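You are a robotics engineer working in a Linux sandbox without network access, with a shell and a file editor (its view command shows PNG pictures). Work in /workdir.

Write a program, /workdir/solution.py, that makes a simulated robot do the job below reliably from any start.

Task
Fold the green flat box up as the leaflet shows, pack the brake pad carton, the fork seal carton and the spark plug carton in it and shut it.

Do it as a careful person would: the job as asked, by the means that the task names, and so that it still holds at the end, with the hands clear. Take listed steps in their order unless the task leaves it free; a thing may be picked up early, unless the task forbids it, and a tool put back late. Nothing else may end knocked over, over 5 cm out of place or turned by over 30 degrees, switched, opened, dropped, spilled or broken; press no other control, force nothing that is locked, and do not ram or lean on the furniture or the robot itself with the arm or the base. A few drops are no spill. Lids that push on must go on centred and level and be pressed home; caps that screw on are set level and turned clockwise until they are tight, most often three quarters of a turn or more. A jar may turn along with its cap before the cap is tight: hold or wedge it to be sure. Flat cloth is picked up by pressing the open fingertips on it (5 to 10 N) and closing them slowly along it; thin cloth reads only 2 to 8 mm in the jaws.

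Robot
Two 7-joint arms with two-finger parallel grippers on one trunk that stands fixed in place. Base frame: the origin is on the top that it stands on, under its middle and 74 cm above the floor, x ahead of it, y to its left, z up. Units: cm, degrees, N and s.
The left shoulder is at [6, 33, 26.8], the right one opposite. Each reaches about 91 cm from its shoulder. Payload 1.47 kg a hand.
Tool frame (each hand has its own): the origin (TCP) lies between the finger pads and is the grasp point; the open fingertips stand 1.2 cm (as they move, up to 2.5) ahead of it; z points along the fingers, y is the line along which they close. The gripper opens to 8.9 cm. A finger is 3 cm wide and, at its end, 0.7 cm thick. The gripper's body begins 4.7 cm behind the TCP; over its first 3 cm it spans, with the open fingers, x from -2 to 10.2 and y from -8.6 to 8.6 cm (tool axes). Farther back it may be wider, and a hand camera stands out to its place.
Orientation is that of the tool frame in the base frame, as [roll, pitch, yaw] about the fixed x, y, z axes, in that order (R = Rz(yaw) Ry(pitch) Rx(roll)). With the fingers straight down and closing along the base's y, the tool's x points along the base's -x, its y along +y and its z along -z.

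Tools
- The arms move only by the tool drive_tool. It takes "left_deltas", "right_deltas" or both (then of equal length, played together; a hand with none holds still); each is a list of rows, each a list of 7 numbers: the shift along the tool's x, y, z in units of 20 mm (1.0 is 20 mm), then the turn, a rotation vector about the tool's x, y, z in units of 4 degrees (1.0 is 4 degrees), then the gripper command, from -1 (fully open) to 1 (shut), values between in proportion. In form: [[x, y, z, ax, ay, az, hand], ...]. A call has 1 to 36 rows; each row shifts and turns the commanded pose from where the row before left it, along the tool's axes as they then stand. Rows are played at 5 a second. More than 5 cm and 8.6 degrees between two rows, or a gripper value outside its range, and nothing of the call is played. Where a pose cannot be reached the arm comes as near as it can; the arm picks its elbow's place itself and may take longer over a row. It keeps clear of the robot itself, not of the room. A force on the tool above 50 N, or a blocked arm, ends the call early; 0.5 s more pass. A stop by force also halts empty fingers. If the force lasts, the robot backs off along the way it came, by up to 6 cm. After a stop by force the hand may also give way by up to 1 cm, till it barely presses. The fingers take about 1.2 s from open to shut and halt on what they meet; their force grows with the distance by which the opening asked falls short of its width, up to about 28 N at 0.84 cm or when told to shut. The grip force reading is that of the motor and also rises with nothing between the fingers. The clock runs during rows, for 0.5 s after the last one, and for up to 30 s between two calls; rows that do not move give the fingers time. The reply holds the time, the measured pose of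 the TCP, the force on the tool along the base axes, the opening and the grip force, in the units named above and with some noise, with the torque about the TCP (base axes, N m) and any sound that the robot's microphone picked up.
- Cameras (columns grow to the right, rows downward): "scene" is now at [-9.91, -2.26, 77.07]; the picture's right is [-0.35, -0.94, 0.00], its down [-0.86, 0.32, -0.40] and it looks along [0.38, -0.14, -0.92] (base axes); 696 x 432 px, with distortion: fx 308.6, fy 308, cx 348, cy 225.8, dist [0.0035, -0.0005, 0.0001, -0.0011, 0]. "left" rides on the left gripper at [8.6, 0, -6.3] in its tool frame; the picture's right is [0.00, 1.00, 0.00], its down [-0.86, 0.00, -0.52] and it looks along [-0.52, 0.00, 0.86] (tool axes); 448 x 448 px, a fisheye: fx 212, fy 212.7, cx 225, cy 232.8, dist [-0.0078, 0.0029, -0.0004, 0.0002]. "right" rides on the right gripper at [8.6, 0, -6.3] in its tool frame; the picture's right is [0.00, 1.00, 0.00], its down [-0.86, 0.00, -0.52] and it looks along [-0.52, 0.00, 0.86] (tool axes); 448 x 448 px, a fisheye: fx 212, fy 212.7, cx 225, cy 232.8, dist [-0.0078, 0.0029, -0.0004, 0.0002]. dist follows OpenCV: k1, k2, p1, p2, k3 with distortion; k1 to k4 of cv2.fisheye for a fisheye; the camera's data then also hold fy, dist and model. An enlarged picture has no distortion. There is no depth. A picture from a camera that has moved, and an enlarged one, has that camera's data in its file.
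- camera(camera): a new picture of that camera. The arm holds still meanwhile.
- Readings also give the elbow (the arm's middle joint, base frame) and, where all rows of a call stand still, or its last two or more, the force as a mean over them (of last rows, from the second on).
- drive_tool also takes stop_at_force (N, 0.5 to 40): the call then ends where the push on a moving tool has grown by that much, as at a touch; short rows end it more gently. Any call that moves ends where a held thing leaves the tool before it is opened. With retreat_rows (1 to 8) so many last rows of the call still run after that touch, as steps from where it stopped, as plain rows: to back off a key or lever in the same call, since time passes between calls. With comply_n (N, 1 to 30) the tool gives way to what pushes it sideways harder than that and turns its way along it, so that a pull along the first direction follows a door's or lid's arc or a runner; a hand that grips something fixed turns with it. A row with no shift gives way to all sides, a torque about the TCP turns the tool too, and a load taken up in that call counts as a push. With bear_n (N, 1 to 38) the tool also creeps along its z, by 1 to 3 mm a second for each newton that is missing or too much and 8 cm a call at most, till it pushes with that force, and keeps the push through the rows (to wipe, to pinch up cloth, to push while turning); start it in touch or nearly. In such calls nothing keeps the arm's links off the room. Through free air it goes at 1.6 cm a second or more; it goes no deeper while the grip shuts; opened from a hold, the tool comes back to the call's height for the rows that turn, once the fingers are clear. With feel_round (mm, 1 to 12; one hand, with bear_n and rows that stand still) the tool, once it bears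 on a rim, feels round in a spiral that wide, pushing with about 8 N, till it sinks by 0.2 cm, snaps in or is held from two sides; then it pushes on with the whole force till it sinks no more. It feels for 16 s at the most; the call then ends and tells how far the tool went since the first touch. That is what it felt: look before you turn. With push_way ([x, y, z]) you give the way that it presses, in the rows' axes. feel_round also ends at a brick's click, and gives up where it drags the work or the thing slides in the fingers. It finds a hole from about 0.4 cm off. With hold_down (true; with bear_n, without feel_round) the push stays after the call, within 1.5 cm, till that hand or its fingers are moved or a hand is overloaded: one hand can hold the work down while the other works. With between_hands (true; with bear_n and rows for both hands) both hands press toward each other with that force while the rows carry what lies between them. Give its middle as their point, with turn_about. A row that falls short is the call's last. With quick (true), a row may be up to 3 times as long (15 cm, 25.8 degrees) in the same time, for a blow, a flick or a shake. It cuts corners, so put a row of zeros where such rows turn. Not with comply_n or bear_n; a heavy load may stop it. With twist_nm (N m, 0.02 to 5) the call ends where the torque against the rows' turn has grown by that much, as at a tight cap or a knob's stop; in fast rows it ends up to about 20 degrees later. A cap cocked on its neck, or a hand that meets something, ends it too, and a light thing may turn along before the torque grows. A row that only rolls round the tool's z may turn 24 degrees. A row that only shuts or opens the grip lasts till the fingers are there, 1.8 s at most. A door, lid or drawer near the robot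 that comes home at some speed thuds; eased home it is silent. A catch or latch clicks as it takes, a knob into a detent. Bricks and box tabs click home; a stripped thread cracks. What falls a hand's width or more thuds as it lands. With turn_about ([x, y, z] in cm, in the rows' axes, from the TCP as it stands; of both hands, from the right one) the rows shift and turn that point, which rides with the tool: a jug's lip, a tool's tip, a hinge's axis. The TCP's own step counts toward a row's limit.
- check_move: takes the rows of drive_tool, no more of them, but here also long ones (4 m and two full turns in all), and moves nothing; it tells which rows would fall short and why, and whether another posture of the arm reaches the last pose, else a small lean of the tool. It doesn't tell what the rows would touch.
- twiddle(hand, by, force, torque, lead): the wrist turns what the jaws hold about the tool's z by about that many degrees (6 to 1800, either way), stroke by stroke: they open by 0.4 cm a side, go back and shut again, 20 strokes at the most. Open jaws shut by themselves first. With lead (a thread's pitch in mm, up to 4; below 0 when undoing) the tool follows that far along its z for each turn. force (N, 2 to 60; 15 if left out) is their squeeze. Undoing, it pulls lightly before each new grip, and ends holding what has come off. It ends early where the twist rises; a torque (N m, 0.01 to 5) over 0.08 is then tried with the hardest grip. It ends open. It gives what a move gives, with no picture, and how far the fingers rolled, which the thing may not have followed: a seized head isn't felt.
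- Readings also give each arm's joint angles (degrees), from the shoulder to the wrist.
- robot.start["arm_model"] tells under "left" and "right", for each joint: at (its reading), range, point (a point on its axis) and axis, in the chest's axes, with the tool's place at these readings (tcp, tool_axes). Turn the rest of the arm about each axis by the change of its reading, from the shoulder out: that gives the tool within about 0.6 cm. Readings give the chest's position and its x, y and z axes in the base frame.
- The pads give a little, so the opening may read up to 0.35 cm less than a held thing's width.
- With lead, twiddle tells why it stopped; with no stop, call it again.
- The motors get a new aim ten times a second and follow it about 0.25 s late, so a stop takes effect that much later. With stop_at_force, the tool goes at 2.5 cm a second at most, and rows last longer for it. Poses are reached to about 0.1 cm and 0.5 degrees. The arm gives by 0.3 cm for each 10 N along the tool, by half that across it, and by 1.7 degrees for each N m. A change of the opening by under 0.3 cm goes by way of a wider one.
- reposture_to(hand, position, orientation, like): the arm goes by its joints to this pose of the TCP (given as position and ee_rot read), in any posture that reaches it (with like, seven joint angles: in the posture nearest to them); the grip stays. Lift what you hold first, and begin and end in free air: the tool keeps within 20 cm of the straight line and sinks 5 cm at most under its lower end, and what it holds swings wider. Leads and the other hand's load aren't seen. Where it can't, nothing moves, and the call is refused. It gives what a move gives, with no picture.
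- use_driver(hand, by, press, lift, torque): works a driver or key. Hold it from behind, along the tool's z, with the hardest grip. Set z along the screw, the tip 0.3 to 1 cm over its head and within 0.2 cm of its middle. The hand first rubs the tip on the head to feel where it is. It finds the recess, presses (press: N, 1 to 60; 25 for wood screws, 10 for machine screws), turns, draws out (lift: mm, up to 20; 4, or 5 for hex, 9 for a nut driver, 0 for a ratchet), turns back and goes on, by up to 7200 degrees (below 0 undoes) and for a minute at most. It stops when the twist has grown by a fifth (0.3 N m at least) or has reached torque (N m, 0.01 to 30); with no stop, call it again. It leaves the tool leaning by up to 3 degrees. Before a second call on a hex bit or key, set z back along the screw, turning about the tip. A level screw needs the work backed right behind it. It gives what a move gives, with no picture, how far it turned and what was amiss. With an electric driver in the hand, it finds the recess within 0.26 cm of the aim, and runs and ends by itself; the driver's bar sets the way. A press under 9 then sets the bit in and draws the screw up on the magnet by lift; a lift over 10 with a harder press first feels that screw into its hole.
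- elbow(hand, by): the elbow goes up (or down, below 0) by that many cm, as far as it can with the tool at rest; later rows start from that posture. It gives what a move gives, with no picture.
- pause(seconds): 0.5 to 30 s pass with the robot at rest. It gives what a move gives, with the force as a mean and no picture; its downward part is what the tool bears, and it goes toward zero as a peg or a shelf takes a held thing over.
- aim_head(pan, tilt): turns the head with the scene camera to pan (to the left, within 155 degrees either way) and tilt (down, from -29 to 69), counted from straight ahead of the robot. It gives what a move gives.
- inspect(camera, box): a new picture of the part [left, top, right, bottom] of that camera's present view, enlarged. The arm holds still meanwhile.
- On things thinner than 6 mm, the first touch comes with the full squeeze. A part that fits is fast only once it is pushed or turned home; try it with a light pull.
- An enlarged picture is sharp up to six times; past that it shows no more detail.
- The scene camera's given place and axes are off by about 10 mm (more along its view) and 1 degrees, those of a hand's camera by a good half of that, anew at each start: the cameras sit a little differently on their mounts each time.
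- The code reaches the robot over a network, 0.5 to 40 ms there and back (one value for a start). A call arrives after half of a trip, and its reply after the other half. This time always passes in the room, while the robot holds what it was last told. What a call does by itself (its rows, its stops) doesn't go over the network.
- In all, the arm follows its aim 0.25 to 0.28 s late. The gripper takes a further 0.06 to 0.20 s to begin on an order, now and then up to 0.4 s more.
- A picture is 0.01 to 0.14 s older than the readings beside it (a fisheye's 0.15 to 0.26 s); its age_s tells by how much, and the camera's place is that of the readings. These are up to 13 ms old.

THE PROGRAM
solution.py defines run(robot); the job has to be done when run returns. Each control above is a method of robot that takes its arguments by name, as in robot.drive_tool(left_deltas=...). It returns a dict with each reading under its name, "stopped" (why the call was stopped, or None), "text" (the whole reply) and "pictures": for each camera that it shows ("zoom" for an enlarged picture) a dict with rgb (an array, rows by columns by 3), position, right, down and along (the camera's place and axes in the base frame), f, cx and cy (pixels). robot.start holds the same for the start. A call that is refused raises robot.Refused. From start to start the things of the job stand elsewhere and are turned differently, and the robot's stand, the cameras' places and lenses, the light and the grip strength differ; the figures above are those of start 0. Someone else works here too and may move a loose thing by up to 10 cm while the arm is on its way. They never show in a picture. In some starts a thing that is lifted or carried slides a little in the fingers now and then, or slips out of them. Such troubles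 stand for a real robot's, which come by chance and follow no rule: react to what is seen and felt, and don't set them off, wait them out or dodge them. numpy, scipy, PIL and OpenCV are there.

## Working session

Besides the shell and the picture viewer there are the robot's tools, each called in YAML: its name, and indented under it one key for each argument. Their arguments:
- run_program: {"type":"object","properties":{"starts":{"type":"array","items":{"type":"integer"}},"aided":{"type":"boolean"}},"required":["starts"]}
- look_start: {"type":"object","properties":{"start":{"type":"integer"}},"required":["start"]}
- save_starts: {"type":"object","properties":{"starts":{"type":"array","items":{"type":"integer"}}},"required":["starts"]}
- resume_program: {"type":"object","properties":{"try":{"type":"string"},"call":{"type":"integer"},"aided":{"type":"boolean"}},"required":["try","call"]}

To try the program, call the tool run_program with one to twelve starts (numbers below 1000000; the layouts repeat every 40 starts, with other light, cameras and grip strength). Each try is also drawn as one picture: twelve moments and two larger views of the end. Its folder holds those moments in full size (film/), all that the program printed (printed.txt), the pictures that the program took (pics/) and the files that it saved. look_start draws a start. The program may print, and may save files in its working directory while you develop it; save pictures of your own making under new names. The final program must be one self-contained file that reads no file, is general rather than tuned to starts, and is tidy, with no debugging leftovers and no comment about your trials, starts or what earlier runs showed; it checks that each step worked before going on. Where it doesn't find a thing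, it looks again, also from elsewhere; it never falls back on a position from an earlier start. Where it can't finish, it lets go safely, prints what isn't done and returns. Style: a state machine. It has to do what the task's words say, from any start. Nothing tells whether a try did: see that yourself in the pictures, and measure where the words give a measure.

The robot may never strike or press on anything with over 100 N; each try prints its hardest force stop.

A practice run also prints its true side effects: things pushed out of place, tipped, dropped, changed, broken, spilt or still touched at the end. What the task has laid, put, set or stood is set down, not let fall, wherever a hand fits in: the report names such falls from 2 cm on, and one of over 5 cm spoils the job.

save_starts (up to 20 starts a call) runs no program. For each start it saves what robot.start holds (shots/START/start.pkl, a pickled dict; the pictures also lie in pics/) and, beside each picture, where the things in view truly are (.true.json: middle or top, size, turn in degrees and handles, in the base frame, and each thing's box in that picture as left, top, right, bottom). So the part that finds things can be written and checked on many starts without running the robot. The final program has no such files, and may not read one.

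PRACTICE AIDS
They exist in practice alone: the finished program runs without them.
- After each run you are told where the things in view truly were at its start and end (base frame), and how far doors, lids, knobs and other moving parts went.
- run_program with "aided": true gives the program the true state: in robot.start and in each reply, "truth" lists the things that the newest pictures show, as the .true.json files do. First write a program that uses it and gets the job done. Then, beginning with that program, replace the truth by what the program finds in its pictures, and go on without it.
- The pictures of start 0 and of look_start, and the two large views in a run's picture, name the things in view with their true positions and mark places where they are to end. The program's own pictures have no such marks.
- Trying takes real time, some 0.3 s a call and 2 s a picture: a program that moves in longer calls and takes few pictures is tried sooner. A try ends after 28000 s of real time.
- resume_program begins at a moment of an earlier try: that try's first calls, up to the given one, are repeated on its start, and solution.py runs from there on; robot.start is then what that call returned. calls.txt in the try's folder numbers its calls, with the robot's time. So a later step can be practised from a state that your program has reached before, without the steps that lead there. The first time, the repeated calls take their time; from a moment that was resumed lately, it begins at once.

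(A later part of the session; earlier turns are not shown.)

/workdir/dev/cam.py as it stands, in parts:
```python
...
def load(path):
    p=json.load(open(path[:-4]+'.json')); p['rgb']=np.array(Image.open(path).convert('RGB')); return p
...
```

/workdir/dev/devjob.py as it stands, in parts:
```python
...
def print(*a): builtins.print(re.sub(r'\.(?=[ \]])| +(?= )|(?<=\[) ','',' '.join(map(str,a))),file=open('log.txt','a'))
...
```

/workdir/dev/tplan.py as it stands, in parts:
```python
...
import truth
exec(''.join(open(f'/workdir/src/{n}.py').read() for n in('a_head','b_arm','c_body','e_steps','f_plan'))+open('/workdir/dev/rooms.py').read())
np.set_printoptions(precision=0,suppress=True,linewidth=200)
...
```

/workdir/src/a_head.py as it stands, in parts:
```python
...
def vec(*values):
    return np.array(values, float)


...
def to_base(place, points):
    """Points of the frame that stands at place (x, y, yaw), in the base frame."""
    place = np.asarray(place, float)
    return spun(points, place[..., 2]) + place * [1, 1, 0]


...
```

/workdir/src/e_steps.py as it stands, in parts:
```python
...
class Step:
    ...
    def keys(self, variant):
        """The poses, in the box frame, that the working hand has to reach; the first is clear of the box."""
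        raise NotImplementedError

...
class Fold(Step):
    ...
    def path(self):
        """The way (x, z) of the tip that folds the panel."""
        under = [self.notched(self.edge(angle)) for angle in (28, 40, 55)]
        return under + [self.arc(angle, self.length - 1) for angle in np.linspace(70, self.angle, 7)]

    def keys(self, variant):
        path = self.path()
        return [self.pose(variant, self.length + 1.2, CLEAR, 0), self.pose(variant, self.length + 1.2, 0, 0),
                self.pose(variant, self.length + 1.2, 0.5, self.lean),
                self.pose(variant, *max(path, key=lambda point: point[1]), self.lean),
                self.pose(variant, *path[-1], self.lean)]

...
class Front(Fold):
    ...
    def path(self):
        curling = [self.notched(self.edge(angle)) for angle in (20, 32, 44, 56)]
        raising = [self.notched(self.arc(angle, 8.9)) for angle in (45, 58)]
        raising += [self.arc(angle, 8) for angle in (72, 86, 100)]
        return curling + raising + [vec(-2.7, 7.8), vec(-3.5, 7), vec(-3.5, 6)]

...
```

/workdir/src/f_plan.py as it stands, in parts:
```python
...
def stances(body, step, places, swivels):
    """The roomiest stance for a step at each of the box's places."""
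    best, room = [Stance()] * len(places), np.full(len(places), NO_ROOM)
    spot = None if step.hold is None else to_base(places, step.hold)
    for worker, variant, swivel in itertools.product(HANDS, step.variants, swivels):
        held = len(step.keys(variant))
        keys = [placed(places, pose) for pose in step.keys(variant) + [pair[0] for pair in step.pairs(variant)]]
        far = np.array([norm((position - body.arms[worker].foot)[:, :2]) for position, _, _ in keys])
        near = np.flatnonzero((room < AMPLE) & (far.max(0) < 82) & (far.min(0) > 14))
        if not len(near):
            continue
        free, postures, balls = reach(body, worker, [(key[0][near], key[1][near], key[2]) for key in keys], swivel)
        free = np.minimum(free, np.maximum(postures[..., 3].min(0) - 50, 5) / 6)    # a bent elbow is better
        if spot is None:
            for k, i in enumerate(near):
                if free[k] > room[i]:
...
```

run_program:
  starts: [3002,3003,3007,3011,3012,3015,3024,3025,3032,3035]

```text
start 3002: the program ran to its end; ended at 1094 s after 767 calls; force stops 0; side effects: none; picture: runs/076_start3002/film.png
truly, at the start (base frame, cm): green flat box middle [36.9, -56.5, 0.2], turned -44.0 degrees; brake pad carton middle [29.1, -39.1, 1.1], turned -152.0 degrees; green flat box inside top [37.1, -56.4, 0.3], turned -44.0 degrees; fork seal carton middle [57.0, -22.5, 1.0], turned -52.0 degrees; spark plug carton middle [44.6, -22.6, 1.2], turned -125.0 degrees; box leaflet middle [77.2, -18.3, 13.3], turned -45.0 degrees; green flat box inner wall middle [25.7, -68.0, 0.2], turned to -0.0 degrees (shut 90.0, open 0.0); green flat box wall top middle [27.6, -66.1, 0.2], turned to -0.0 degrees (shut 90.0, open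 0.0); green flat box left front ear middle [20.8, -55.8, 0.2], turned to -0.0 degrees (shut 90.0, open 0.0); green flat box left lid wing middle [43.7, -33.9, 0.2], turned to 0.0 degrees (shut 90.0, open 0.0); green flat box front wall middle [29.5, -64.1, 0.2], turned to -0.0 degrees (shut 90.0, open 0.0); green flat box lid flap middle [58.1, -35.0, 0.2], turned to 0.0 degrees (shut 90.0, open 0.0)
truly, at the end (base frame, cm): green flat box right lid wing middle [33.2, -36.4, 2.8], turned to 90.2 degrees (shut 90.0, open 0.0); green flat box right side middle [32.6, -36.4, 2.6], turned to 89.7 degrees (shut 90.0, open 0.0); green flat box lid middle [39.8, -29.9, 4.6], turned to 94.9 degrees (shut 90.0, open 0.0); green flat box back wall middle [45.2, -35.2, 2.6], turned to 87.6 degrees (shut 90.0, open 0.0); green flat box wall top middle [33.7, -24.0, 5.0], turned to 89.9 degrees (shut 90.0, open 0.0); green flat box inner wall middle [34.0, -24.2, 2.6], turned to 89.3 degrees (shut 90.0, open 0.0); green flat box front wall middle [33.5, -23.7, 2.6], turned to 89.4 degrees (shut 90.0, open 0.0); green flat box left side middle [46.1, -22.5, 2.6], turned to 89.7 degrees (shut 90.0, open 0.0)
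truly, parts that move: green flat box inner wall turns from 90 (shut) to 0 (open) degrees: -0 at the start, -0.8 to 109.1 on the way, 89.3 at the end; green flat box wall top turns from 90 (shut) to 0 (open) degrees: -0 at the start, -0 to 95.6 on the way, 89.9 at the end; green flat box left front ear turns from 90 (shut) to 0 (open) degrees: -0 at the start, -35.6 to 144.7 on the way, 89.6 at the end; green flat box left lid wing turns from 90 (shut) to 0 (open) degrees: 0 at the start, 0 to 161.8 on the way, 95.4 at the end; green flat box front wall turns from 90 (shut) to 0 (open) degrees: -0 at the start, -0.1 to 90.7 on the way, 89.4 at the end; green flat box lid flap turns from 90 (shut) to 0 (open) degrees: 0 at the start, 0 to 112.7 on the way, 84.8 at the end; green flat box lid turns from 90 (shut) to 0 (open) degrees: 0 at the start, -7.3 to 95 on the way, 94.9 at the end; green flat box right lid wing turns from 90 (shut) to 0 (open) degrees: 0 at the start, 0 to 163.3 on the way, 90.2 at the end
clear_way: the right arm was stopped on its way: stopped (right hand): the held thing left the tool; the commanded pose is now the measured one

start 3003: the program ran to its end; ended at 1102 s after 783 calls; force stops 0; side effects: none; picture: runs/076_start3003/film.png
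truly, at the start (base frame, cm): green flat box middle [52.4, -65.6, 0.2], turned -40.0 degrees; brake pad carton middle [37.0, -27.9, 1.1], turned -156.0 degrees; green flat box inside top [52.5, -65.5, 0.3], turned -40.0 degrees; fork seal carton middle [49.3, -27.8, 1.0], turned 72.0 degrees; spark plug carton middle [34.3, -40.5, 1.2], turned 72.0 degrees; green flat box left back ear middle [49.9, -49.8, 0.2], turned to 0.0 degrees (shut 90.0, open 0.0); green flat box left side middle [43.1, -57.8, 0.2], turned to 0.0 degrees (shut 90.0, open 0.0); green flat box left lid wing middle [57.4, -42.5, 0.2], turned to 0.0 degrees (shut 90.0, open 0.0); green flat box back wall middle [59.2, -57.5, 0.2], turned to -0.0 degrees (shut 90.0, open 0.0); green flat box left front ear middle [36.2, -66.0, 0.2], turned to -0.0 degrees (shut 90.0, open 0.0); green flat box lid middle [65.7, -49.8, 0.2], turned to 0.0 degrees (shut 90.0, open 0.0); green flat box front wall middle [45.5, -73.7, 0.2], turned to -0.0 degrees (shut 90.0, open 0.0); green flat box lid flap middle [71.8, -42.5, 0.2], turned to 0.0 degrees (shut 90.0, open 0.0); green flat box wall top middle [43.8, -75.8, 0.2], turned to -0.0 degrees (shut 90.0, open 0.0); green flat box right back ear middle [68.4, -65.3, 0.2], turned to 0.0 degrees (shut 90.0, open 0.0); green flat box inner wall middle [42.0, -77.8, 0.2], turned to -0.0 degrees (shut 90.0, open 0.0)
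truly, at the end (base frame, cm): green flat box middle [34.8, -24.1, 0.2], turned 0.0 degrees; green flat box inside top [34.8, -23.9, 0.3], turned 0.0 degrees; green flat box wall top middle [34.8, -31.9, 5.0], turned to 90.5 degrees (shut 90.0, open 0.0); green flat box front wall middle [34.8, -32.3, 2.6], turned to 89.4 degrees (shut 90.0, open 0.0); green flat box inner wall middle [34.8, -31.5, 2.6], turned to 88.7 degrees (shut 90.0, open 0.0); green flat box left side middle [25.1, -24.1, 2.6], turned to 89.6 degrees (shut 90.0, open 0.0); green flat box left lid wing middle [25.7, -23.7, 2.8], turned to 94.2 degrees (shut 90.0, open 0.0); green flat box lid middle [34.8, -23.4, 4.6], turned to 94.8 degrees (shut 90.0, open 0.0); green flat box right side middle [44.5, -24.0, 2.6], turned to 89.6 degrees (shut 90.0, open 0.0); green flat box back wall middle [34.7, -15.8, 2.6], turned to 87.7 degrees (shut 90.0, open 0.0)
truly, parts that move: green flat box left back ear turns from 90 (shut) to 0 (open) degrees: 0 at the start, -42.3 to 163.2 on the way, 89.4 at the end; green flat box left side turns from 90 (shut) to 0 (open) degrees: 0 at the start, 0 to 150.1 on the way, 89.6 at the end; green flat box left lid wing turns from 90 (shut) to 0 (open) degrees: 0 at the start, 0 to 160.2 on the way, 94.2 at the end; green flat box back wall turns from 90 (shut) to 0 (open) degrees: -0 at the start, -0.1 to 90.7 on the way, 87.7 at the end; green flat box left front ear turns from 90 (shut) to 0 (open) degrees: -0 at the start, -42.3 to 148.7 on the way, 89.6 at the end; green flat box lid turns from 90 (shut) to 0 (open) degrees: 0 at the start, -2.9 to 94.8 on the way, 94.8 at the end; green flat box front wall turns from 90 (shut) to 0 (open) degrees: -0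 at the start, -0 to 90.7 on the way, 89.4 at the end; green flat box lid flap turns from 90 (shut) to 0 (open) degrees: 0 at the start, 0 to 106.9 on the way, 84.9 at the end

start 3007: the program ran to its end; ended at 970 s after 688 calls; force stops 0; side effects: none; picture: runs/076_start3007/film.png
truly, at the start (base frame, cm): green flat box middle [29.7, 40.5, 0.2], turned 124.0 degrees; brake pad carton middle [34.6, 10.1, 1.1], turned -21.0 degrees; green flat box inside top [29.6, 40.4, 0.3], turned 124.0 degrees; fork seal carton middle [13.0, 8.7, 1.0], turned 113.0 degrees; spark plug carton middle [23.5, 3.4, 1.2], turned -145.0 degrees; green flat box wall top middle [40.8, 47.9, 0.2], turned to -0.0 degrees (shut 90.0, open 0.0); green flat box inner wall middle [43.1, 49.4, 0.2], turned to 0.0 degrees (shut 90.0, open 0.0); green flat box front wall middle [38.5, 46.4, 0.2], turned to -0.0 degrees (shut 90.0, open 0.0); green flat box right front ear middle [32.0, 56.5, 0.2], turned to -0.0 degrees (shut 90.0, open 0.0); green flat box left front ear middle [45.4, 36.4, 0.2], turned to -0.0 degrees (shut 90.0, open 0.0); green flat box right side middle [23.0, 50.5, 0.2], turned to 0.0 degrees (shut 90.0, open 0.0); green flat box left side middle [36.4, 30.5, 0.2], turned to 0.0 degrees (shut 90.0, open 0.0); green flat box back wall middle [20.9, 34.6, 0.2], turned to -0.0 degrees (shut 90.0, open 0.0); green flat box right back ear middle [14.3, 44.7, 0.2], turned to 0.0 degrees (shut 90.0, open 0.0); green flat box left back ear middle [27.7, 24.6, 0.2], turned to 0.0 degrees (shut 90.0, open 0.0); green flat box left lid wing middle [18.5, 19.7, 0.2], turned to 0.0 degrees (shut 90.0, open 0.0)
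truly, at the end (base frame, cm): green flat box inside top [39.3, 7.5, 0.3], turned 173.0 degrees; green flat box wall top middle [40.2, 15.5, 4.9], turned to 92.0 degrees (shut 90.0, open 0.0); green flat box front wall middle [40.2, 15.8, 2.6], turned to 89.4 degrees (shut 90.0, open 0.0); green flat box right lid wing middle [30.2, 8.2, 2.8], turned to 93.7 degrees (shut 90.0, open 0.0); green flat box inner wall middle [40.2, 15.1, 2.6], turned to 87.1 degrees (shut 90.0, open 0.0); green flat box right side middle [29.7, 8.8, 2.6], turned to 89.6 degrees (shut 90.0, open 0.0); green flat box back wall middle [38.4, -0.5, 2.6], turned to 87.5 degrees (shut 90.0, open 0.0); green flat box lid middle [39.2, 7.0, 4.6], turned to 94.9 degrees (shut 90.0, open 0.0)
truly, parts that move: green flat box wall top turns from 90 (shut) to 0 (open) degrees: -0 at the start, -0 to 98.1 on the way, 92 at the end; green flat box inner wall turns from 90 (shut) to 0 (open) degrees: 0 at the start, -1 to 109.6 on the way, 87.1 at the end; green flat box front wall turns from 90 (shut) to 0 (open) degrees: -0 at the start, -0.1 to 90.7 on the way, 89.4 at the end; green flat box right front ear turns from 90 (shut) to 0 (open) degrees: -0 at the start, -33.8 to 142.1 on the way, 89.6 at the end; green flat box left front ear turns from 90 (shut) to 0 (open) degrees: -0 at the start, -27.9 to 146.3 on the way, 89.6 at the end; green flat box right side turns from 90 (shut) to 0 (open) degrees: 0 at the start, 0 to 148.1 on the way, 89.6 at the end; green flat box left side turns from 90 (shut) to 0 (open) degrees: 0 at the start, 0 to 146.7 on the way, 89.6 at the end; green flat box back wall turns from 90 (shut) to 0 (open) degrees: -0 at the start, -0.1 to 90.7 on the way, 87.5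 at the end

start 3011: the program ran to its end; ended at 1006 s after 717 calls; force stops 0; side effects: none; picture: runs/076_start3011/film.png
truly, at the start (base frame, cm): green flat box middle [32.0, -32.4, 0.2], turned -69.0 degrees; brake pad carton middle [21.6, -6.3, 1.1], turned -16.0 degrees; green flat box inside top [32.1, -32.4, 0.3], turned -69.0 degrees; fork seal carton middle [9.3, -11.4, 1.0], turned -138.0 degrees; spark plug carton middle [20.8, 11.3, 1.2], turned 39.0 degrees; box leaflet middle [56.0, 2.9, 13.3], turned -45.0 degrees; green flat box left lid wing middle [47.5, -14.6, 0.2], turned to 0.0 degrees (shut 90.0, open 0.0); green flat box left back ear middle [37.4, -17.4, 0.2], turned to 0.0 degrees (shut 90.0, open 0.0); green flat box lid flap middle [60.2, -21.6, 0.2], turned to 0.0 degrees (shut 90.0, open 0.0); green flat box lid middle [51.2, -25.0, 0.2], turned to 0.0 degrees (shut 90.0, open 0.0); green flat box right side middle [36.3, -43.7, 0.2], turned to 0.0 degrees (shut 90.0, open 0.0); green flat box right front ear middle [26.3, -47.6, 0.2], turned to -0.0 degrees (shut 90.0, open 0.0); green flat box right back ear middle [46.1, -39.9, 0.2], turned to 0.0 degrees (shut 90.0, open 0.0); green flat box back wall middle [41.8, -28.6, 0.2], turned to -0.0 degrees (shut 90.0, open 0.0); green flat box left side middle [27.6, -21.2, 0.2], turned to 0.0 degrees (shut 90.0, open 0.0); green flat box front wall middle [22.1, -36.3, 0.2], turned to -0.0 degrees (shut 90.0, open 0.0)
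truly, at the end (base frame, cm): green flat box inside top [34.5, -21.1, 0.3], turned 170.0 degrees; green flat box lid middle [34.4, -21.7, 4.6], turned to 94.9 degrees (shut 90.0, open 0.0); green flat box back wall middle [33.1, -29.1, 2.6], turned to 87.6 degrees (shut 90.0, open 0.0); green flat box left side middle [44.0, -22.6, 2.6], turned to 89.7 degrees (shut 90.0, open 0.0); green flat box wall top middle [35.8, -13.2, 4.9], turned to 91.4 degrees (shut 90.0, open 0.0); green flat box right side middle [25.0, -19.4, 2.6], turned to 89.7 degrees (shut 90.0, open 0.0); green flat box inner wall middle [35.8, -13.6, 2.6], turned to 87.8 degrees (shut 90.0, open 0.0); green flat box front wall middle [35.9, -12.9, 2.6], turned to 89.4 degrees (shut 90.0, open 0.0)
truly, parts that move: green flat box left lid wing turns from 90 (shut) to 0 (open) degrees: 0 at the start, 0 to 161.1 on the way, 90.4 at the end; green flat box left back ear turns from 90 (shut) to 0 (open) degrees: 0 at the start, -27.9 to 154.2 on the way, 89.4 at the end; green flat box lid flap turns from 90 (shut) to 0 (open) degrees: 0 at the start, 0 to 109 on the way, 84.8 at the end; green flat box lid turns from 90 (shut) to 0 (open) degrees: 0 at the start, -5.5 to 94.9 on the way, 94.9 at the end; green flat box right side turns from 90 (shut) to 0 (open) degrees: 0 at the start, 0 to 146.6 on the way, 89.7 at the end; green flat box right front ear turns from 90 (shut) to 0 (open) degrees: -0 at the start, -27.9 to 143.1 on the way, 89.6 at the end; green flat box right back ear turns from 90 (shut) to 0 (open) degrees: 0 at the start, -27.9 to 160.9 on the way, 89.4 at the end; green flat box back wall turns from 90 (shut) to 0 (open) degrees: -0 at the start, -0.1 to 90.6 on the way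, 87.6 at the end

start 3012: the program ran to its end; ended at 1086 s after 764 calls; force stops 0; side effects: none; picture: runs/076_start3012/film.png
truly, at the start (base frame, cm): green flat box middle [64.2, 49.3, 0.2], turned 6.0 degrees; brake pad carton middle [39.4, 27.8, 1.1], turned -144.0 degrees; green flat box inside top [64.1, 49.5, 0.3], turned 6.0 degrees; fork seal carton middle [43.5, 44.0, 1.0], turned 59.0 degrees; spark plug carton middle [53.8, 24.9, 1.2], turned 116.0 degrees; box leaflet middle [33.1, 76.9, 13.3], turned 46.0 degrees; green flat box left side middle [52.2, 48.1, 0.2], turned to 0.0 degrees (shut 90.0, open 0.0); green flat box left back ear middle [51.1, 58.5, 0.2], turned to 0.0 degrees (shut 90.0, open 0.0); green flat box left front ear middle [53.3, 37.4, 0.2], turned to -0.0 degrees (shut 90.0, open 0.0); green flat box left lid wing middle [51.0, 69.0, 0.2], turned to 0.0 degrees (shut 90.0, open 0.0); green flat box back wall middle [63.1, 59.8, 0.2], turned to -0.0 degrees (shut 90.0, open 0.0); green flat box inner wall middle [65.8, 33.4, 0.2], turned to 0.0 degrees (shut 90.0, open 0.0); green flat box lid middle [62.0, 69.8, 0.2], turned to 0.0 degrees (shut 90.0, open 0.0); green flat box front wall middle [65.3, 38.8, 0.2], turned to -0.0 degrees (shut 90.0, open 0.0); green flat box wall top middle [65.5, 36.1, 0.2], turned to -0.0 degrees (shut 90.0, open 0.0)
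truly, at the end (base frame, cm): green flat box middle [34.1, 21.4, 0.2], turned -53.0 degrees; green flat box inside top [34.2, 21.5, 0.3], turned -53.0 degrees; green flat box left lid wing middle [29.0, 28.9, 2.8], turned to 94.7 degrees (shut 90.0, open 0.0); green flat box left side middle [28.3, 29.1, 2.6], turned to 89.7 degrees (shut 90.0, open 0.0); green flat box lid middle [34.6, 21.8, 4.6], turned to 94.9 degrees (shut 90.0, open 0.0); green flat box back wall middle [40.7, 26.3, 2.6], turned to 87.5 degrees (shut 90.0, open 0.0); green flat box wall top middle [27.8, 16.7, 5.0], turned to 90.5 degrees (shut 90.0, open 0.0); green flat box inner wall middle [28.1, 16.9, 2.6], turned to 88.6 degrees (shut 90.0, open 0.0); green flat box lid flap middle [28.4, 17.2, 2.3], turned to 84.7 degrees (shut 90.0, open 0.0); green flat box front wall middle [27.5, 16.5, 2.6], turned to 89.4 degrees (shut 90.0, open 0.0); green flat box right side middle [39.8, 13.6, 2.6], turned to 89.7 degrees (shut 90.0, open 0.0)
truly, parts that move: green flat box left side turns from 90 (shut) to 0 (open) degrees: 0 at the start, 0 to 146.5 on the way, 89.7 at the end; green flat box left back ear turns from 90 (shut) to 0 (open) degrees: 0 at the start, -27.9 to 163.1 on the way, 89.4 at the end; green flat box left front ear turns from 90 (shut) to 0 (open) degrees: -0 at the start, -27.9 to 142.4 on the way, 89.6 at the end; green flat box left lid wing turns from 90 (shut) to 0 (open) degrees: 0 at the start, 0 to 161.5 on the way, 94.7 at the end; green flat box back wall turns from 90 (shut) to 0 (open) degrees: -0 at the start, -0.1 to 90.7 on the way, 87.5 at the end; green flat box inner wall turns from 90 (shut) to 0 (open) degrees: 0 at the start, -1 to 108.7 on the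 way, 88.6 at the end; green flat box lid turns from 90 (shut) to 0 (open) degrees: 0 at the start, -6.7 to 95 on the way, 94.9 at the end; green flat box front wall turns from 90 (shut) to 0 (open) degrees: -0 at the start, -0 to 90.9 on the way, 89.4 at the end
clear_way: the right arm was stopped on its way: stopped (right hand): the held thing left the tool; the commanded pose is now the measured one

start 3015: the program ran to its end; ended at 1054 s after 728 calls; force stops 0; side effects: none; picture: runs/076_start3015/film.png
truly, at the start (base frame, cm): green flat box middle [31.9, 23.1, 0.2], turned 68.0 degrees; brake pad carton middle [31.6, 2.6, 1.1], turned -164.0 degrees; green flat box inside top [31.7, 23.2, 0.3], turned 68.0 degrees; fork seal carton middle [10.9, 4.9, 1.0], turned -50.0 degrees; spark plug carton middle [25.6, -10.6, 1.2], turned 24.0 degrees; green flat box right side middle [36.4, 34.3, 0.2], turned to 0.0 degrees (shut 90.0, open 0.0); green flat box left front ear middle [37.3, 7.9, 0.2], turned to -0.0 degrees (shut 90.0, open 0.0); green flat box right back ear middle [26.7, 38.3, 0.2], turned to 0.0 degrees (shut 90.0, open 0.0); green flat box right front ear middle [46.4, 30.3, 0.2], turned to -0.0 degrees (shut 90.0, open 0.0); green flat box back wall middle [22.1, 27.1, 0.2], turned to -0.0 degrees (shut 90.0, open 0.0); green flat box front wall middle [41.7, 19.2, 0.2], turned to -0.0 degrees (shut 90.0, open 0.0); green flat box inner wall middle [46.7, 17.1, 0.2], turned to 0.0 degrees (shut 90.0, open 0.0); green flat box wall top middle [44.2, 18.1, 0.2], turned to -0.0 degrees (shut 90.0, open 0.0); green flat box left side middle [27.3, 12.0, 0.2], turned to 0.0 degrees (shut 90.0, open 0.0);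 green flat box right lid wing middle [16.6, 41.3, 0.2], turned to 0.0 degrees (shut 90.0, open 0.0); green flat box lid middle [12.8, 30.9, 0.2], turned to 0.0 degrees (shut 90.0, open 0.0)
truly, at the end (base frame, cm): green flat box inside top [41.3, -6.9, 0.3], turned 9.0 degrees; green flat box wall top middle [42.6, -14.8, 4.9], turned to 91.9 degrees (shut 90.0, open 0.0); green flat box front wall middle [42.6, -15.1, 2.6], turned to 89.4 degrees (shut 90.0, open 0.0); green flat box left side middle [31.8, -8.6, 2.6], turned to 89.6 degrees (shut 90.0, open 0.0); green flat box inner wall middle [42.5, -14.4, 2.6], turned to 87.3 degrees (shut 90.0, open 0.0); green flat box back wall middle [40.0, 1.1, 2.6], turned to 87.7 degrees (shut 90.0, open 0.0); green flat box lid middle [41.2, -6.4, 4.6], turned to 94.8 degrees (shut 90.0, open 0.0)
truly, parts that move: green flat box right side turns from 90 (shut) to 0 (open) degrees: 0 at the start, 0 to 146.9 on the way, 89.6 at the end; green flat box left front ear turns from 90 (shut) to 0 (open) degrees: -0 at the start, -39.3 to 144 on the way, 89.6 at the end; green flat box right back ear turns from 90 (shut) to 0 (open) degrees: 0 at the start, -28.4 to 163.3 on the way, 89.6 at the end; green flat box right front ear turns from 90 (shut) to 0 (open) degrees: -0 at the start, -28.4 to 148.6 on the way, 89.6 at the end; green flat box back wall turns from 90 (shut) to 0 (open) degrees: -0 at the start, -0.1 to 90.6 on the way, 87.7 at the end; green flat box front wall turns from 90 (shut) to 0 (open) degrees: -0 at the start, -0 to 90.6 on the way, 89.4 at the end; green flat box inner wall turns from 90 (shut) to 0 (open) degrees: 0 at the start, 0 to 108.7 on the way, 87.3 at the end; green flat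 box wall top turns from 90 (shut) to 0 (open) degrees: -0 at the start, -0 to 98.3 on the way, 91.9 at the end
pack: the spark plug carton is not where it was

start 3024: the program ran to its end; ended at 983 s after 714 calls; force stops 0; side effects: none; picture: runs/076_start3024/film.png
truly, at the start (base frame, cm): green flat box middle [23.8, 20.1, 0.2], turned 87.0 degrees; brake pad carton middle [10.7, -8.8, 1.1], turned 168.0 degrees; green flat box inside top [23.6, 20.1, 0.3], turned 87.0 degrees; fork seal carton middle [21.2, -13.0, 1.0], turned -74.0 degrees; spark plug carton middle [29.7, -1.4, 1.2], turned -178.0 degrees; green flat box wall top middle [37.1, 19.4, 0.2], turned to -0.0 degrees (shut 90.0, open 0.0); green flat box right front ear middle [35.2, 31.5, 0.2], turned to -0.0 degrees (shut 90.0, open 0.0); green flat box inner wall middle [39.7, 19.2, 0.2], turned to 0.0 degrees (shut 90.0, open 0.0); green flat box front wall middle [34.3, 19.5, 0.2], turned to -0.0 degrees (shut 90.0, open 0.0); green flat box right side middle [24.4, 32.1, 0.2], turned to 0.0 degrees (shut 90.0, open 0.0); green flat box left front ear middle [33.8, 7.5, 0.2], turned to -0.0 degrees (shut 90.0, open 0.0); green flat box left side middle [23.1, 8.0, 0.2], turned to 0.0 degrees (shut 90.0, open 0.0); green flat box right back ear middle [13.9, 32.7, 0.2], turned to 0.0 degrees (shut 90.0, open 0.0); green flat box back wall middle [13.2, 20.7, 0.2], turned to -0.0 degrees (shut 90.0, open 0.0); green flat box left back ear middle [12.6, 8.6, 0.2], turned to 0.0 degrees (shut 90.0, open 0.0)
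truly, at the end (base frame, cm): green flat box middle [36.2, -22.6, 0.2], turned -3.0 degrees; green flat box inside top [36.2, -22.4, 0.3], turned -3.0 degrees; green flat box wall top middle [35.7, -30.5, 5.0], turned to 90.0 degrees (shut 90.0, open 0.0); green flat box front wall middle [35.7, -30.8, 2.6], turned to 89.4 degrees (shut 90.0, open 0.0); green flat box inner wall middle [35.7, -30.1, 2.6], turned to 89.2 degrees (shut 90.0, open 0.0); green flat box lid flap middle [35.8, -29.6, 2.3], turned to 84.8 degrees (shut 90.0, open 0.0); green flat box left side middle [26.5, -22.1, 2.6], turned to 89.6 degrees (shut 90.0, open 0.0); green flat box lid middle [36.2, -21.9, 4.6], turned to 94.9 degrees (shut 90.0, open 0.0); green flat box right side middle [45.8, -23.2, 2.6], turned to 89.7 degrees (shut 90.0, open 0.0); green flat box back wall middle [36.7, -14.4, 2.6], turned to 87.5 degrees (shut 90.0, open 0.0)
truly, parts that move: green flat box wall top turns from 90 (shut) to 0 (open) degrees: -0 at the start, -0 to 98.5 on the way, 90 at the end; green flat box right front ear turns from 90 (shut) to 0 (open) degrees: -0 at the start, -29.2 to 145 on the way, 89.6 at the end; green flat box inner wall turns from 90 (shut) to 0 (open) degrees: 0 at the start, -1 to 109.1 on the way, 89.2 at the end; green flat box front wall turns from 90 (shut) to 0 (open) degrees: -0 at the start, -0.1 to 91.4 on the way, 89.4 at the end; green flat box right side turns from 90 (shut) to 0 (open) degrees: 0 at the start, 0 to 147.1 on the way, 89.7 at the end; green flat box left front ear turns from 90 (shut) to 0 (open) degrees: -0 at the start, -33 to 146.1 on the way, 89.6 at the end; green flat box left side turns from 90 (shut) to 0 (open) degrees: 0 at the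 start, 0 to 148 on the way, 89.6 at the end; green flat box right back ear turns from 90 (shut) to 0 (open) degrees: 0 at the start, -29.1 to 160.9 on the way, 89.6 at the end

start 3025: the program ran to its end; ended at 982 s after 671 calls; force stops 0; side effects: none; picture: runs/076_start3025/film.png
truly, at the start (base frame, cm): green flat box middle [29.5, -30.9, 0.2], turned -70.0 degrees; brake pad carton middle [11.2, 1.2, 1.1], turned -57.0 degrees; green flat box inside top [29.7, -30.8, 0.3], turned -70.0 degrees; fork seal carton middle [22.4, 0.8, 1.0], turned -43.0 degrees; spark plug carton middle [22.4, -13.6, 1.2], turned -141.0 degrees; green flat box right back ear middle [43.5, -38.6, 0.2], turned to 0.0 degrees (shut 90.0, open 0.0); green flat box right side middle [33.6, -42.2, 0.2], turned to 0.0 degrees (shut 90.0, open 0.0); box leaflet middle [55.1, 2.7, 13.3], turned -45.0 degrees; green flat box right lid wing middle [53.0, -34.1, 0.2], turned to 0.0 degrees (shut 90.0, open 0.0); green flat box left back ear middle [35.3, -15.9, 0.2], turned to 0.0 degrees (shut 90.0, open 0.0); green flat box left lid wing middle [45.4, -13.3, 0.2], turned to 0.0 degrees (shut 90.0, open 0.0); green flat box back wall middle [39.5, -27.3, 0.2], turned to -0.0 degrees (shut 90.0, open 0.0); green flat box right front ear middle [23.5, -45.8, 0.2], turned to -0.0 degrees (shut 90.0, open 0.0); green flat box lid middle [48.9, -23.8, 0.2], turned to 0.0 degrees (shut 90.0, open 0.0); green flat box left side middle [25.4, -19.5, 0.2], turned to 0.0 degrees (shut 90.0, open 0.0); green flat box front wall middle [19.6, -34.5, 0.2], turned to -0.0 degrees (shut 90.0, open 0.0)
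truly, at the end (base frame, cm): green flat box back wall middle [34.5, -27.0, 2.6], turned to 87.6 degrees (shut 90.0, open 0.0); green flat box lid middle [35.9, -19.5, 4.6], turned to 94.9 degrees (shut 90.0, open 0.0); green flat box right side middle [26.5, -17.1, 2.6], turned to 89.7 degrees (shut 90.0, open 0.0); green flat box left side middle [45.5, -20.5, 2.6], turned to 89.8 degrees (shut 90.0, open 0.0); green flat box wall top middle [37.3, -11.1, 4.9], turned to 91.3 degrees (shut 90.0, open 0.0); green flat box inner wall middle [37.3, -11.5, 2.6], turned to 87.8 degrees (shut 90.0, open 0.0); green flat box front wall middle [37.4, -10.8, 2.6], turned to 89.4 degrees (shut 90.0, open 0.0); box leaflet middle [61.0, -5.0, 13.3], turned -38.0 degrees
truly, parts that move: green flat box right back ear turns from 90 (shut) to 0 (open) degrees: 0 at the start, -27.9 to 160.7 on the way, 89.5 at the end; green flat box right side turns from 90 (shut) to 0 (open) degrees: 0 at the start, 0 to 146.5 on the way, 89.7 at the end; green flat box right lid wing turns from 90 (shut) to 0 (open) degrees: 0 at the start, 0 to 163.3 on the way, 95.8 at the end; green flat box left back ear turns from 90 (shut) to 0 (open) degrees: 0 at the start, -28.6 to 161.7 on the way, 89.4 at the end; green flat box left lid wing turns from 90 (shut) to 0 (open) degrees: 0 at the start, 0 to 161.5 on the way, 90.3 at the end; green flat box back wall turns from 90 (shut) to 0 (open) degrees: -0 at the start, -0.1 to 90.6 on the way, 87.6 at the end; green flat box right front ear turns from 90 (shut) to 0 (open) degrees: -0 at the start, -27.9 to 139.9 on the way, 89.6 at the end; green flat box lid turns from 90 (shut) to 0 (open) degrees: 0 at the start, -7 to 94.9 on the way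, 94.9 at the end

start 3032: the program ran to its end; ended at 1082 s after 757 calls; force stops 0; side effects: none; picture: runs/076_start3032/film.png
truly, at the start (base frame, cm): green flat box middle [47.4, -57.6, 0.2], turned -47.0 degrees; brake pad carton middle [32.2, -32.0, 1.1], turned 95.0 degrees; green flat box inside top [47.5, -57.5, 0.3], turned -47.0 degrees; fork seal carton middle [51.5, -19.1, 1.0], turned -119.0 degrees; spark plug carton middle [41.0, -22.7, 1.2], turned 26.0 degrees; green flat box left side middle [39.1, -48.8, 0.2], turned to 0.0 degrees (shut 90.0, open 0.0); green flat box left back ear middle [46.7, -41.6, 0.2], turned to 0.0 degrees (shut 90.0, open 0.0); green flat box left front ear middle [31.3, -56.2, 0.2], turned to -0.0 degrees (shut 90.0, open 0.0); green flat box back wall middle [55.0, -50.3, 0.2], turned to -0.0 degrees (shut 90.0, open 0.0); green flat box front wall middle [39.7, -64.9, 0.2], turned to -0.0 degrees (shut 90.0, open 0.0); green flat box wall top middle [37.7, -66.7, 0.2], turned to -0.0 degrees (shut 90.0, open 0.0); green flat box left lid wing middle [55.0, -35.2, 0.2], turned to 0.0 degrees (shut 90.0, open 0.0); green flat box inner wall middle [35.7, -68.6, 0.2], turned to 0.0 degrees (shut 90.0, open 0.0); green flat box lid middle [62.4, -43.4, 0.2], turned to 0.0 degrees (shut 90.0, open 0.0); green flat box right side middle [55.6, -66.4, 0.2], turned to 0.0 degrees (shut 90.0, open 0.0); green flat box right back ear middle [63.3, -59.1, 0.2], turned to 0.0 degrees (shut 90.0, open 0.0)
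truly, at the end (base frame, cm): green flat box middle [32.2, -21.4, 0.2], turned -126.0 degrees; green flat box inside top [32.3, -21.5, 0.3], turned -126.0 degrees; green flat box right lid wing middle [27.2, -29.0, 2.8], turned to 94.3 degrees (shut 90.0, open 0.0); green flat box right side middle [26.5, -29.2, 2.6], turned to 89.7 degrees (shut 90.0, open 0.0); green flat box lid middle [32.7, -21.8, 4.6], turned to 94.9 degrees (shut 90.0, open 0.0); green flat box back wall middle [38.8, -26.3, 2.6], turned to 87.5 degrees (shut 90.0, open 0.0); green flat box wall top middle [25.8, -16.8, 5.0], turned to 90.6 degrees (shut 90.0, open 0.0); green flat box inner wall middle [26.1, -17.0, 2.6], turned to 88.6 degrees (shut 90.0, open 0.0); green flat box front wall middle [25.6, -16.6, 2.6], turned to 89.4 degrees (shut 90.0, open 0.0); green flat box left side middle [37.9, -13.6, 2.6], turned to 89.7 degrees (shut 90.0, open 0.0)
truly, parts that move: green flat box left side turns from 90 (shut) to 0 (open) degrees: 0 at the start, 0 to 148.8 on the way, 89.7 at the end; green flat box left back ear turns from 90 (shut) to 0 (open) degrees: 0 at the start, -36.6 to 164.7 on the way, 89.5 at the end; green flat box left front ear turns from 90 (shut) to 0 (open) degrees: -0 at the start, -36.6 to 147.9 on the way, 89.6 at the end; green flat box back wall turns from 90 (shut) to 0 (open) degrees: -0 at the start, -0.1 to 90.6 on the way, 87.5 at the end; green flat box front wall turns from 90 (shut) to 0 (open) degrees: -0 at the start, -0 to 90.7 on the way, 89.4 at the end; green flat box wall top turns from 90 (shut) to 0 (open) degrees: -0 at the start, -0 to 98 on the way, 90.6 at the end; green flat box left lid wing turns from 90 (shut) to 0 (open) degrees: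 0 at the start, 0 to 160.1 on the way, 89.9 at the end; green flat box inner wall turns from 90 (shut) to 0 (open) degrees: 0 at the start, -0.8 to 109 on the way, 88.6 at the end

start 3035: the program ran to its end; ended at 1038 s after 729 calls; force stops 0; side effects: none; picture: runs/076_start3035/film.png
truly, at the start (base frame, cm): green flat box middle [51.4, -56.4, 0.2], turned -53.0 degrees; brake pad carton middle [34.3, -27.5, 1.1], turned 150.0 degrees; green flat box inside top [51.5, -56.3, 0.3], turned -53.0 degrees; fork seal carton middle [44.4, -23.9, 1.0], turned -104.0 degrees; spark plug carton middle [30.5, -36.7, 1.2], turned 147.0 degrees; green flat box left front ear middle [35.5, -53.2, 0.2], turned to -0.0 degrees (shut 90.0, open 0.0); green flat box left side middle [44.1, -46.7, 0.2], turned to 0.0 degrees (shut 90.0, open 0.0); green flat box front wall middle [42.9, -62.7, 0.2], turned to -0.0 degrees (shut 90.0, open 0.0); green flat box wall top middle [40.7, -64.4, 0.2], turned to -0.0 degrees (shut 90.0, open 0.0); green flat box inner wall middle [38.6, -66.0, 0.2], turned to 0.0 degrees (shut 90.0, open 0.0); green flat box left back ear middle [52.5, -40.4, 0.2], turned to 0.0 degrees (shut 90.0, open 0.0); green flat box back wall middle [59.8, -50.0, 0.2], turned to -0.0 degrees (shut 90.0, open 0.0); green flat box right front ear middle [50.1, -72.5, 0.2], turned to -0.0 degrees (shut 90.0, open 0.0); green flat box right side middle [58.6, -66.0, 0.2], turned to 0.0 degrees (shut 90.0, open 0.0); green flat box left lid wing middle [61.4, -34.9, 0.2], turned to 0.0 degrees (shut 90.0, open 0.0); green flat box right back ear middle [67.0, -59.6, 0.2], turned to 0.0 degrees (shut 90.0, open 0.0)
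truly, at the end (base frame, cm): green flat box inside top [32.8, -22.1, 0.3], turned -122.0 degrees; green flat box lid middle [33.2, -22.3, 4.6], turned to 94.3 degrees (shut 90.0, open 0.0); green flat box back wall middle [39.6, -26.4, 2.6], turned to 88.1 degrees (shut 90.0, open 0.0); green flat box right side middle [27.5, -30.2, 2.6], turned to 89.6 degrees (shut 90.0, open 0.0); green flat box wall top middle [26.0, -17.8, 5.0], turned to 89.9 degrees (shut 90.0, open 0.0); green flat box inner wall middle [26.3, -18.0, 2.6], turned to 89.2 degrees (shut 90.0, open 0.0); green flat box front wall middle [25.7, -17.6, 2.6], turned to 89.4 degrees (shut 90.0, open 0.0); green flat box left side middle [37.7, -13.8, 2.6], turned to 89.6 degrees (shut 90.0, open 0.0)
truly, parts that move: green flat box left front ear turns from 90 (shut) to 0 (open) degrees: -0 at the start, -30.3 to 147.9 on the way, 89.6 at the end; green flat box left side turns from 90 (shut) to 0 (open) degrees: 0 at the start, 0 to 147.3 on the way, 89.6 at the end; green flat box front wall turns from 90 (shut) to 0 (open) degrees: -0 at the start, -0 to 90.6 on the way, 89.4 at the end; green flat box wall top turns from 90 (shut) to 0 (open) degrees: -0 at the start, -0 to 93.2 on the way, 89.9 at the end; green flat box inner wall turns from 90 (shut) to 0 (open) degrees: 0 at the start, -1.4 to 108.8 on the way, 89.2 at the end; green flat box left back ear turns from 90 (shut) to 0 (open) degrees: 0 at the start, -30.2 to 156.1 on the way, 89.5 at the end; green flat box back wall turns from 90 (shut) to 0 (open) degrees: -0 at the start, -0.2 to 90.6 on the way, 88.1 at the end; green flat box right front ear turns from 90 (shut) to 0 (open) degrees: -0 at the start, -23.6 to 141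 on the way, 89.6 at the end
```

```bash
cd /workdir && cp solution.py old/solution_076.py && ls runs/076_start3025 runs/076_start3025/film && ls runs/076_start3025/pics | wc -l && ls runs/076_start3025/pics | tail -30 | tr '\n' ' '; tail -n 5 runs/076_*/printed.txt
```

```text
runs/076_start3025:
calls.txt
film
film.png
pics
printed.txt
solution.py

runs/076_start3025/film:
00_0s.png
01_41s.png
02_75s.png
03_110s.png
04_163s.png
05_231s.png
06_321s.png
07_448s.png
08_615s.png
09_726s.png
10_853s.png
11_982s.png
224
611_right.json 611_right.png 619_right.json 619_right.png 622_right.json 622_right.png 629_right.json 629_right.png 633_left.json 633_left.png 638_left.json 638_left.png 646_left.json 646_left.png 649_left.json 649_left.png 656_left.json 656_left.png 660_left.json 660_left.png 661_right.json 661_right.png 670_left.json 670_left.png 671_right.json 671_right.png 720_left.json 720_left.png 721_right.json 721_right.png ==> runs/076_start3002/printed.txt <==
clear_way: the right arm was stopped on its way: stopped (right hand): the held thing left the tool; the commanded pose is now the measured one

==> runs/076_start3003/printed.txt <==

==> runs/076_start3007/printed.txt <==

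==> runs/076_start3011/printed.txt <==

==> runs/076_start3012/printed.txt <==
clear_way: the right arm was stopped on its way: stopped (right hand): the held thing left the tool; the commanded pose is now the measured one

==> runs/076_start3015/printed.txt <==
pack: the spark plug carton is not where it was

==> runs/076_start3024/printed.txt <==

==> runs/076_start3025/printed.txt <==

==> runs/076_start3032/printed.txt <==

==> runs/076_start3035/printed.txt <==
```

View /workdir/runs/076_start3025/film.png

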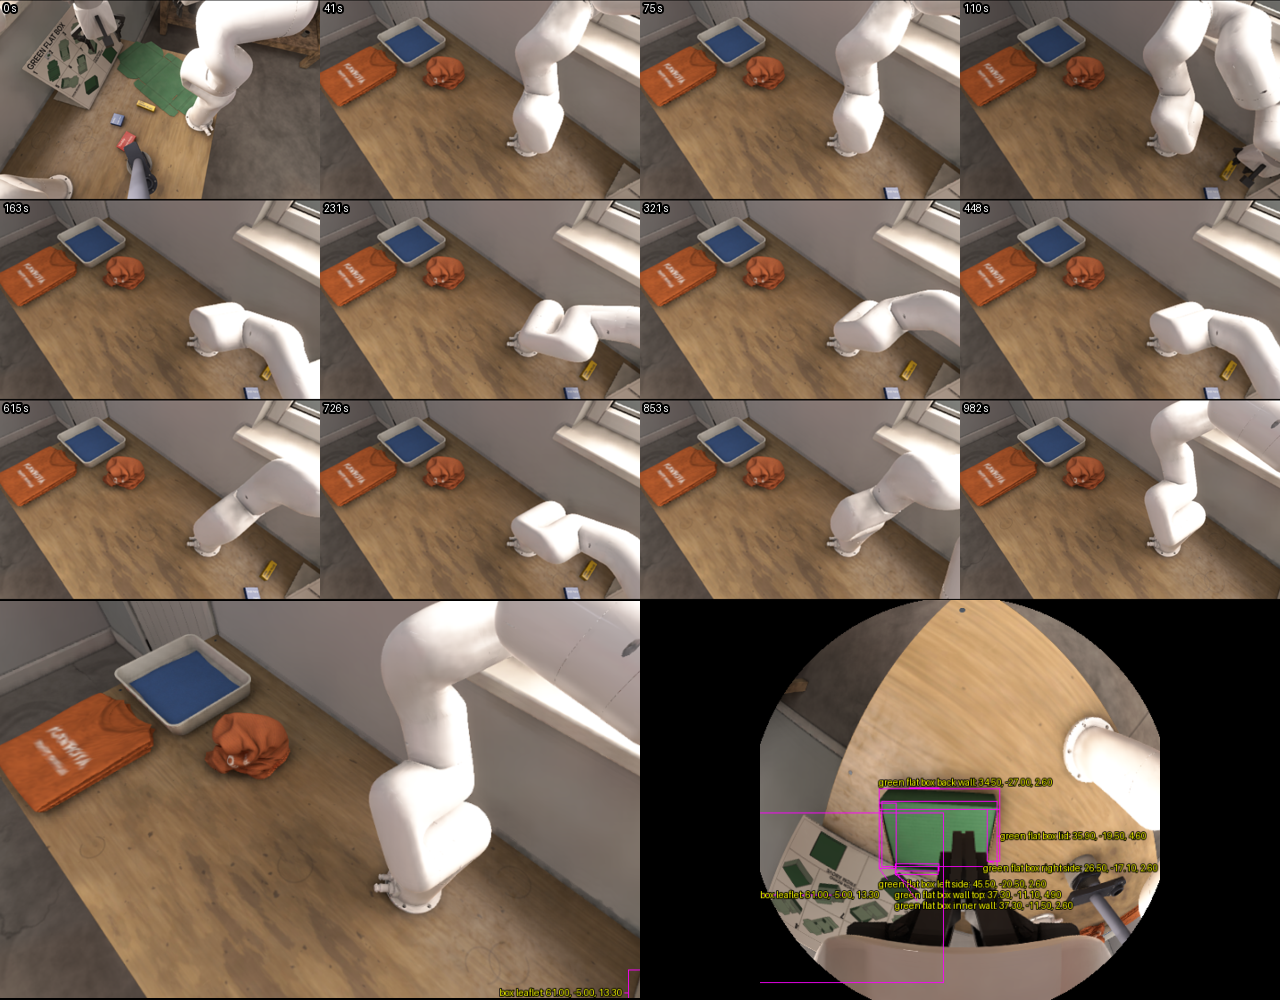

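```bash
cd /workdir && cat > /tmp/sheet.py <<'E'
import sys,glob,json,os,numpy as np,cv2
exec(''.join(open(f'/workdir/src/{n}.py').read() for n in('a_head',)))
run='runs/076_start3025'
T={int(l.split()[0]):l.split()[1] for l in open(run+'/calls.txt') if l.split()[0].isdigit()}
fs=sorted(f for f in glob.glob(run+'/pics/*.png') if 'scene' not in f)
print(json.load(open(fs[0][:-3]+'json')).keys(),len(fs))
out=[]
for f in fs:
    c=json.load(open(f[:-3]+'json')); im=cv2.imread(f)
    R=np.array([c['right'],c['down'],c['along']]); p=np.array(c['position']); ok=0
    for mid,yaw,col in (((55.1,2.7),-45,(0,0,255)),((61,-5),-38,(255,0,0))):
        L=np.array([[a,-6+12*t,26*t] for t in (0,) for a in np.linspace(-20,20,11)]+[[a,-6+12*t,26*t] for a in(-20,20) for t in np.linspace(0,1,6)])
        P=(to_base(vec(*mid,yaw),L)-p)@R.T; th=np.arctan2(np.hypot(P[:,0],P[:,1]),P[:,2]); r=c.get('f',212)*th/np.hypot(P[:,0],P[:,1])
        for u,v,t in zip(c['cx']+r*P[:,0],c['cy']+r*P[:,1],th):
            if t<1.1: cv2.circle(im,(int(u),int(v)),3,col,-1); ok+=v<330
    if ok>=8:
        cv2.putText(im,os.path.basename(f)[:-4],(5,25),0,0.8,(0,255,255),2); out.append(cv2.resize(im,(300,300)))
print(len(out)); out=[out[int(i)] for i in np.linspace(0,len(out)-1,min(len(out),20))]
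out+=[out[0]*0]*(-len(out)%5)
cv2.imwrite('/tmp/sheet.png',np.vstack([np.hstack(out[i:i+5]) for i in range(0,len(out),5)]))
E
python /tmp/sheet.py; grep -n "leaflet" src/*.py | cut -c1-190
```

```text
dict_keys(['position', 'right', 'down', 'along', 'f', 'cx', 'cy', 'fy', 'dist', 'model', 'age_s']) 107
55
src/b_arm.py:100:    """The table and the leaflet, in a frame whose Y runs towards the wall."""
src/b_arm.py:104:    leaflet: np.ndarray     # its place in the base frame
src/b_arm.py:113:        """Distance from the wall with its window sill, the leaflet, the mast and the arms' feet."""
src/b_arm.py:117:        across, deep, _ = np.moveaxis(from_base(self.leaflet, points), -1, 0)
src/b_arm.py:118:        leaflet = beyond(np.abs(across) - 21, np.maximum(0.45 * z - 0.89 * (deep + 9.6), z - 26.5))
src/b_arm.py:122:        return np.min([wall, sill, leaflet, pole, plate, beyond(np.hypot(x, y) - 4.8, z - 8), *feet], 0)
src/d_vision.py:185:    """The table, and the leaflet that stands along its edge by the wall."""
src/e_steps.py:1:# ---------------------------------------------------------------- the steps of the leaflet
src/g_job.py:158:        """Do the next step of the leaflet."""
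```

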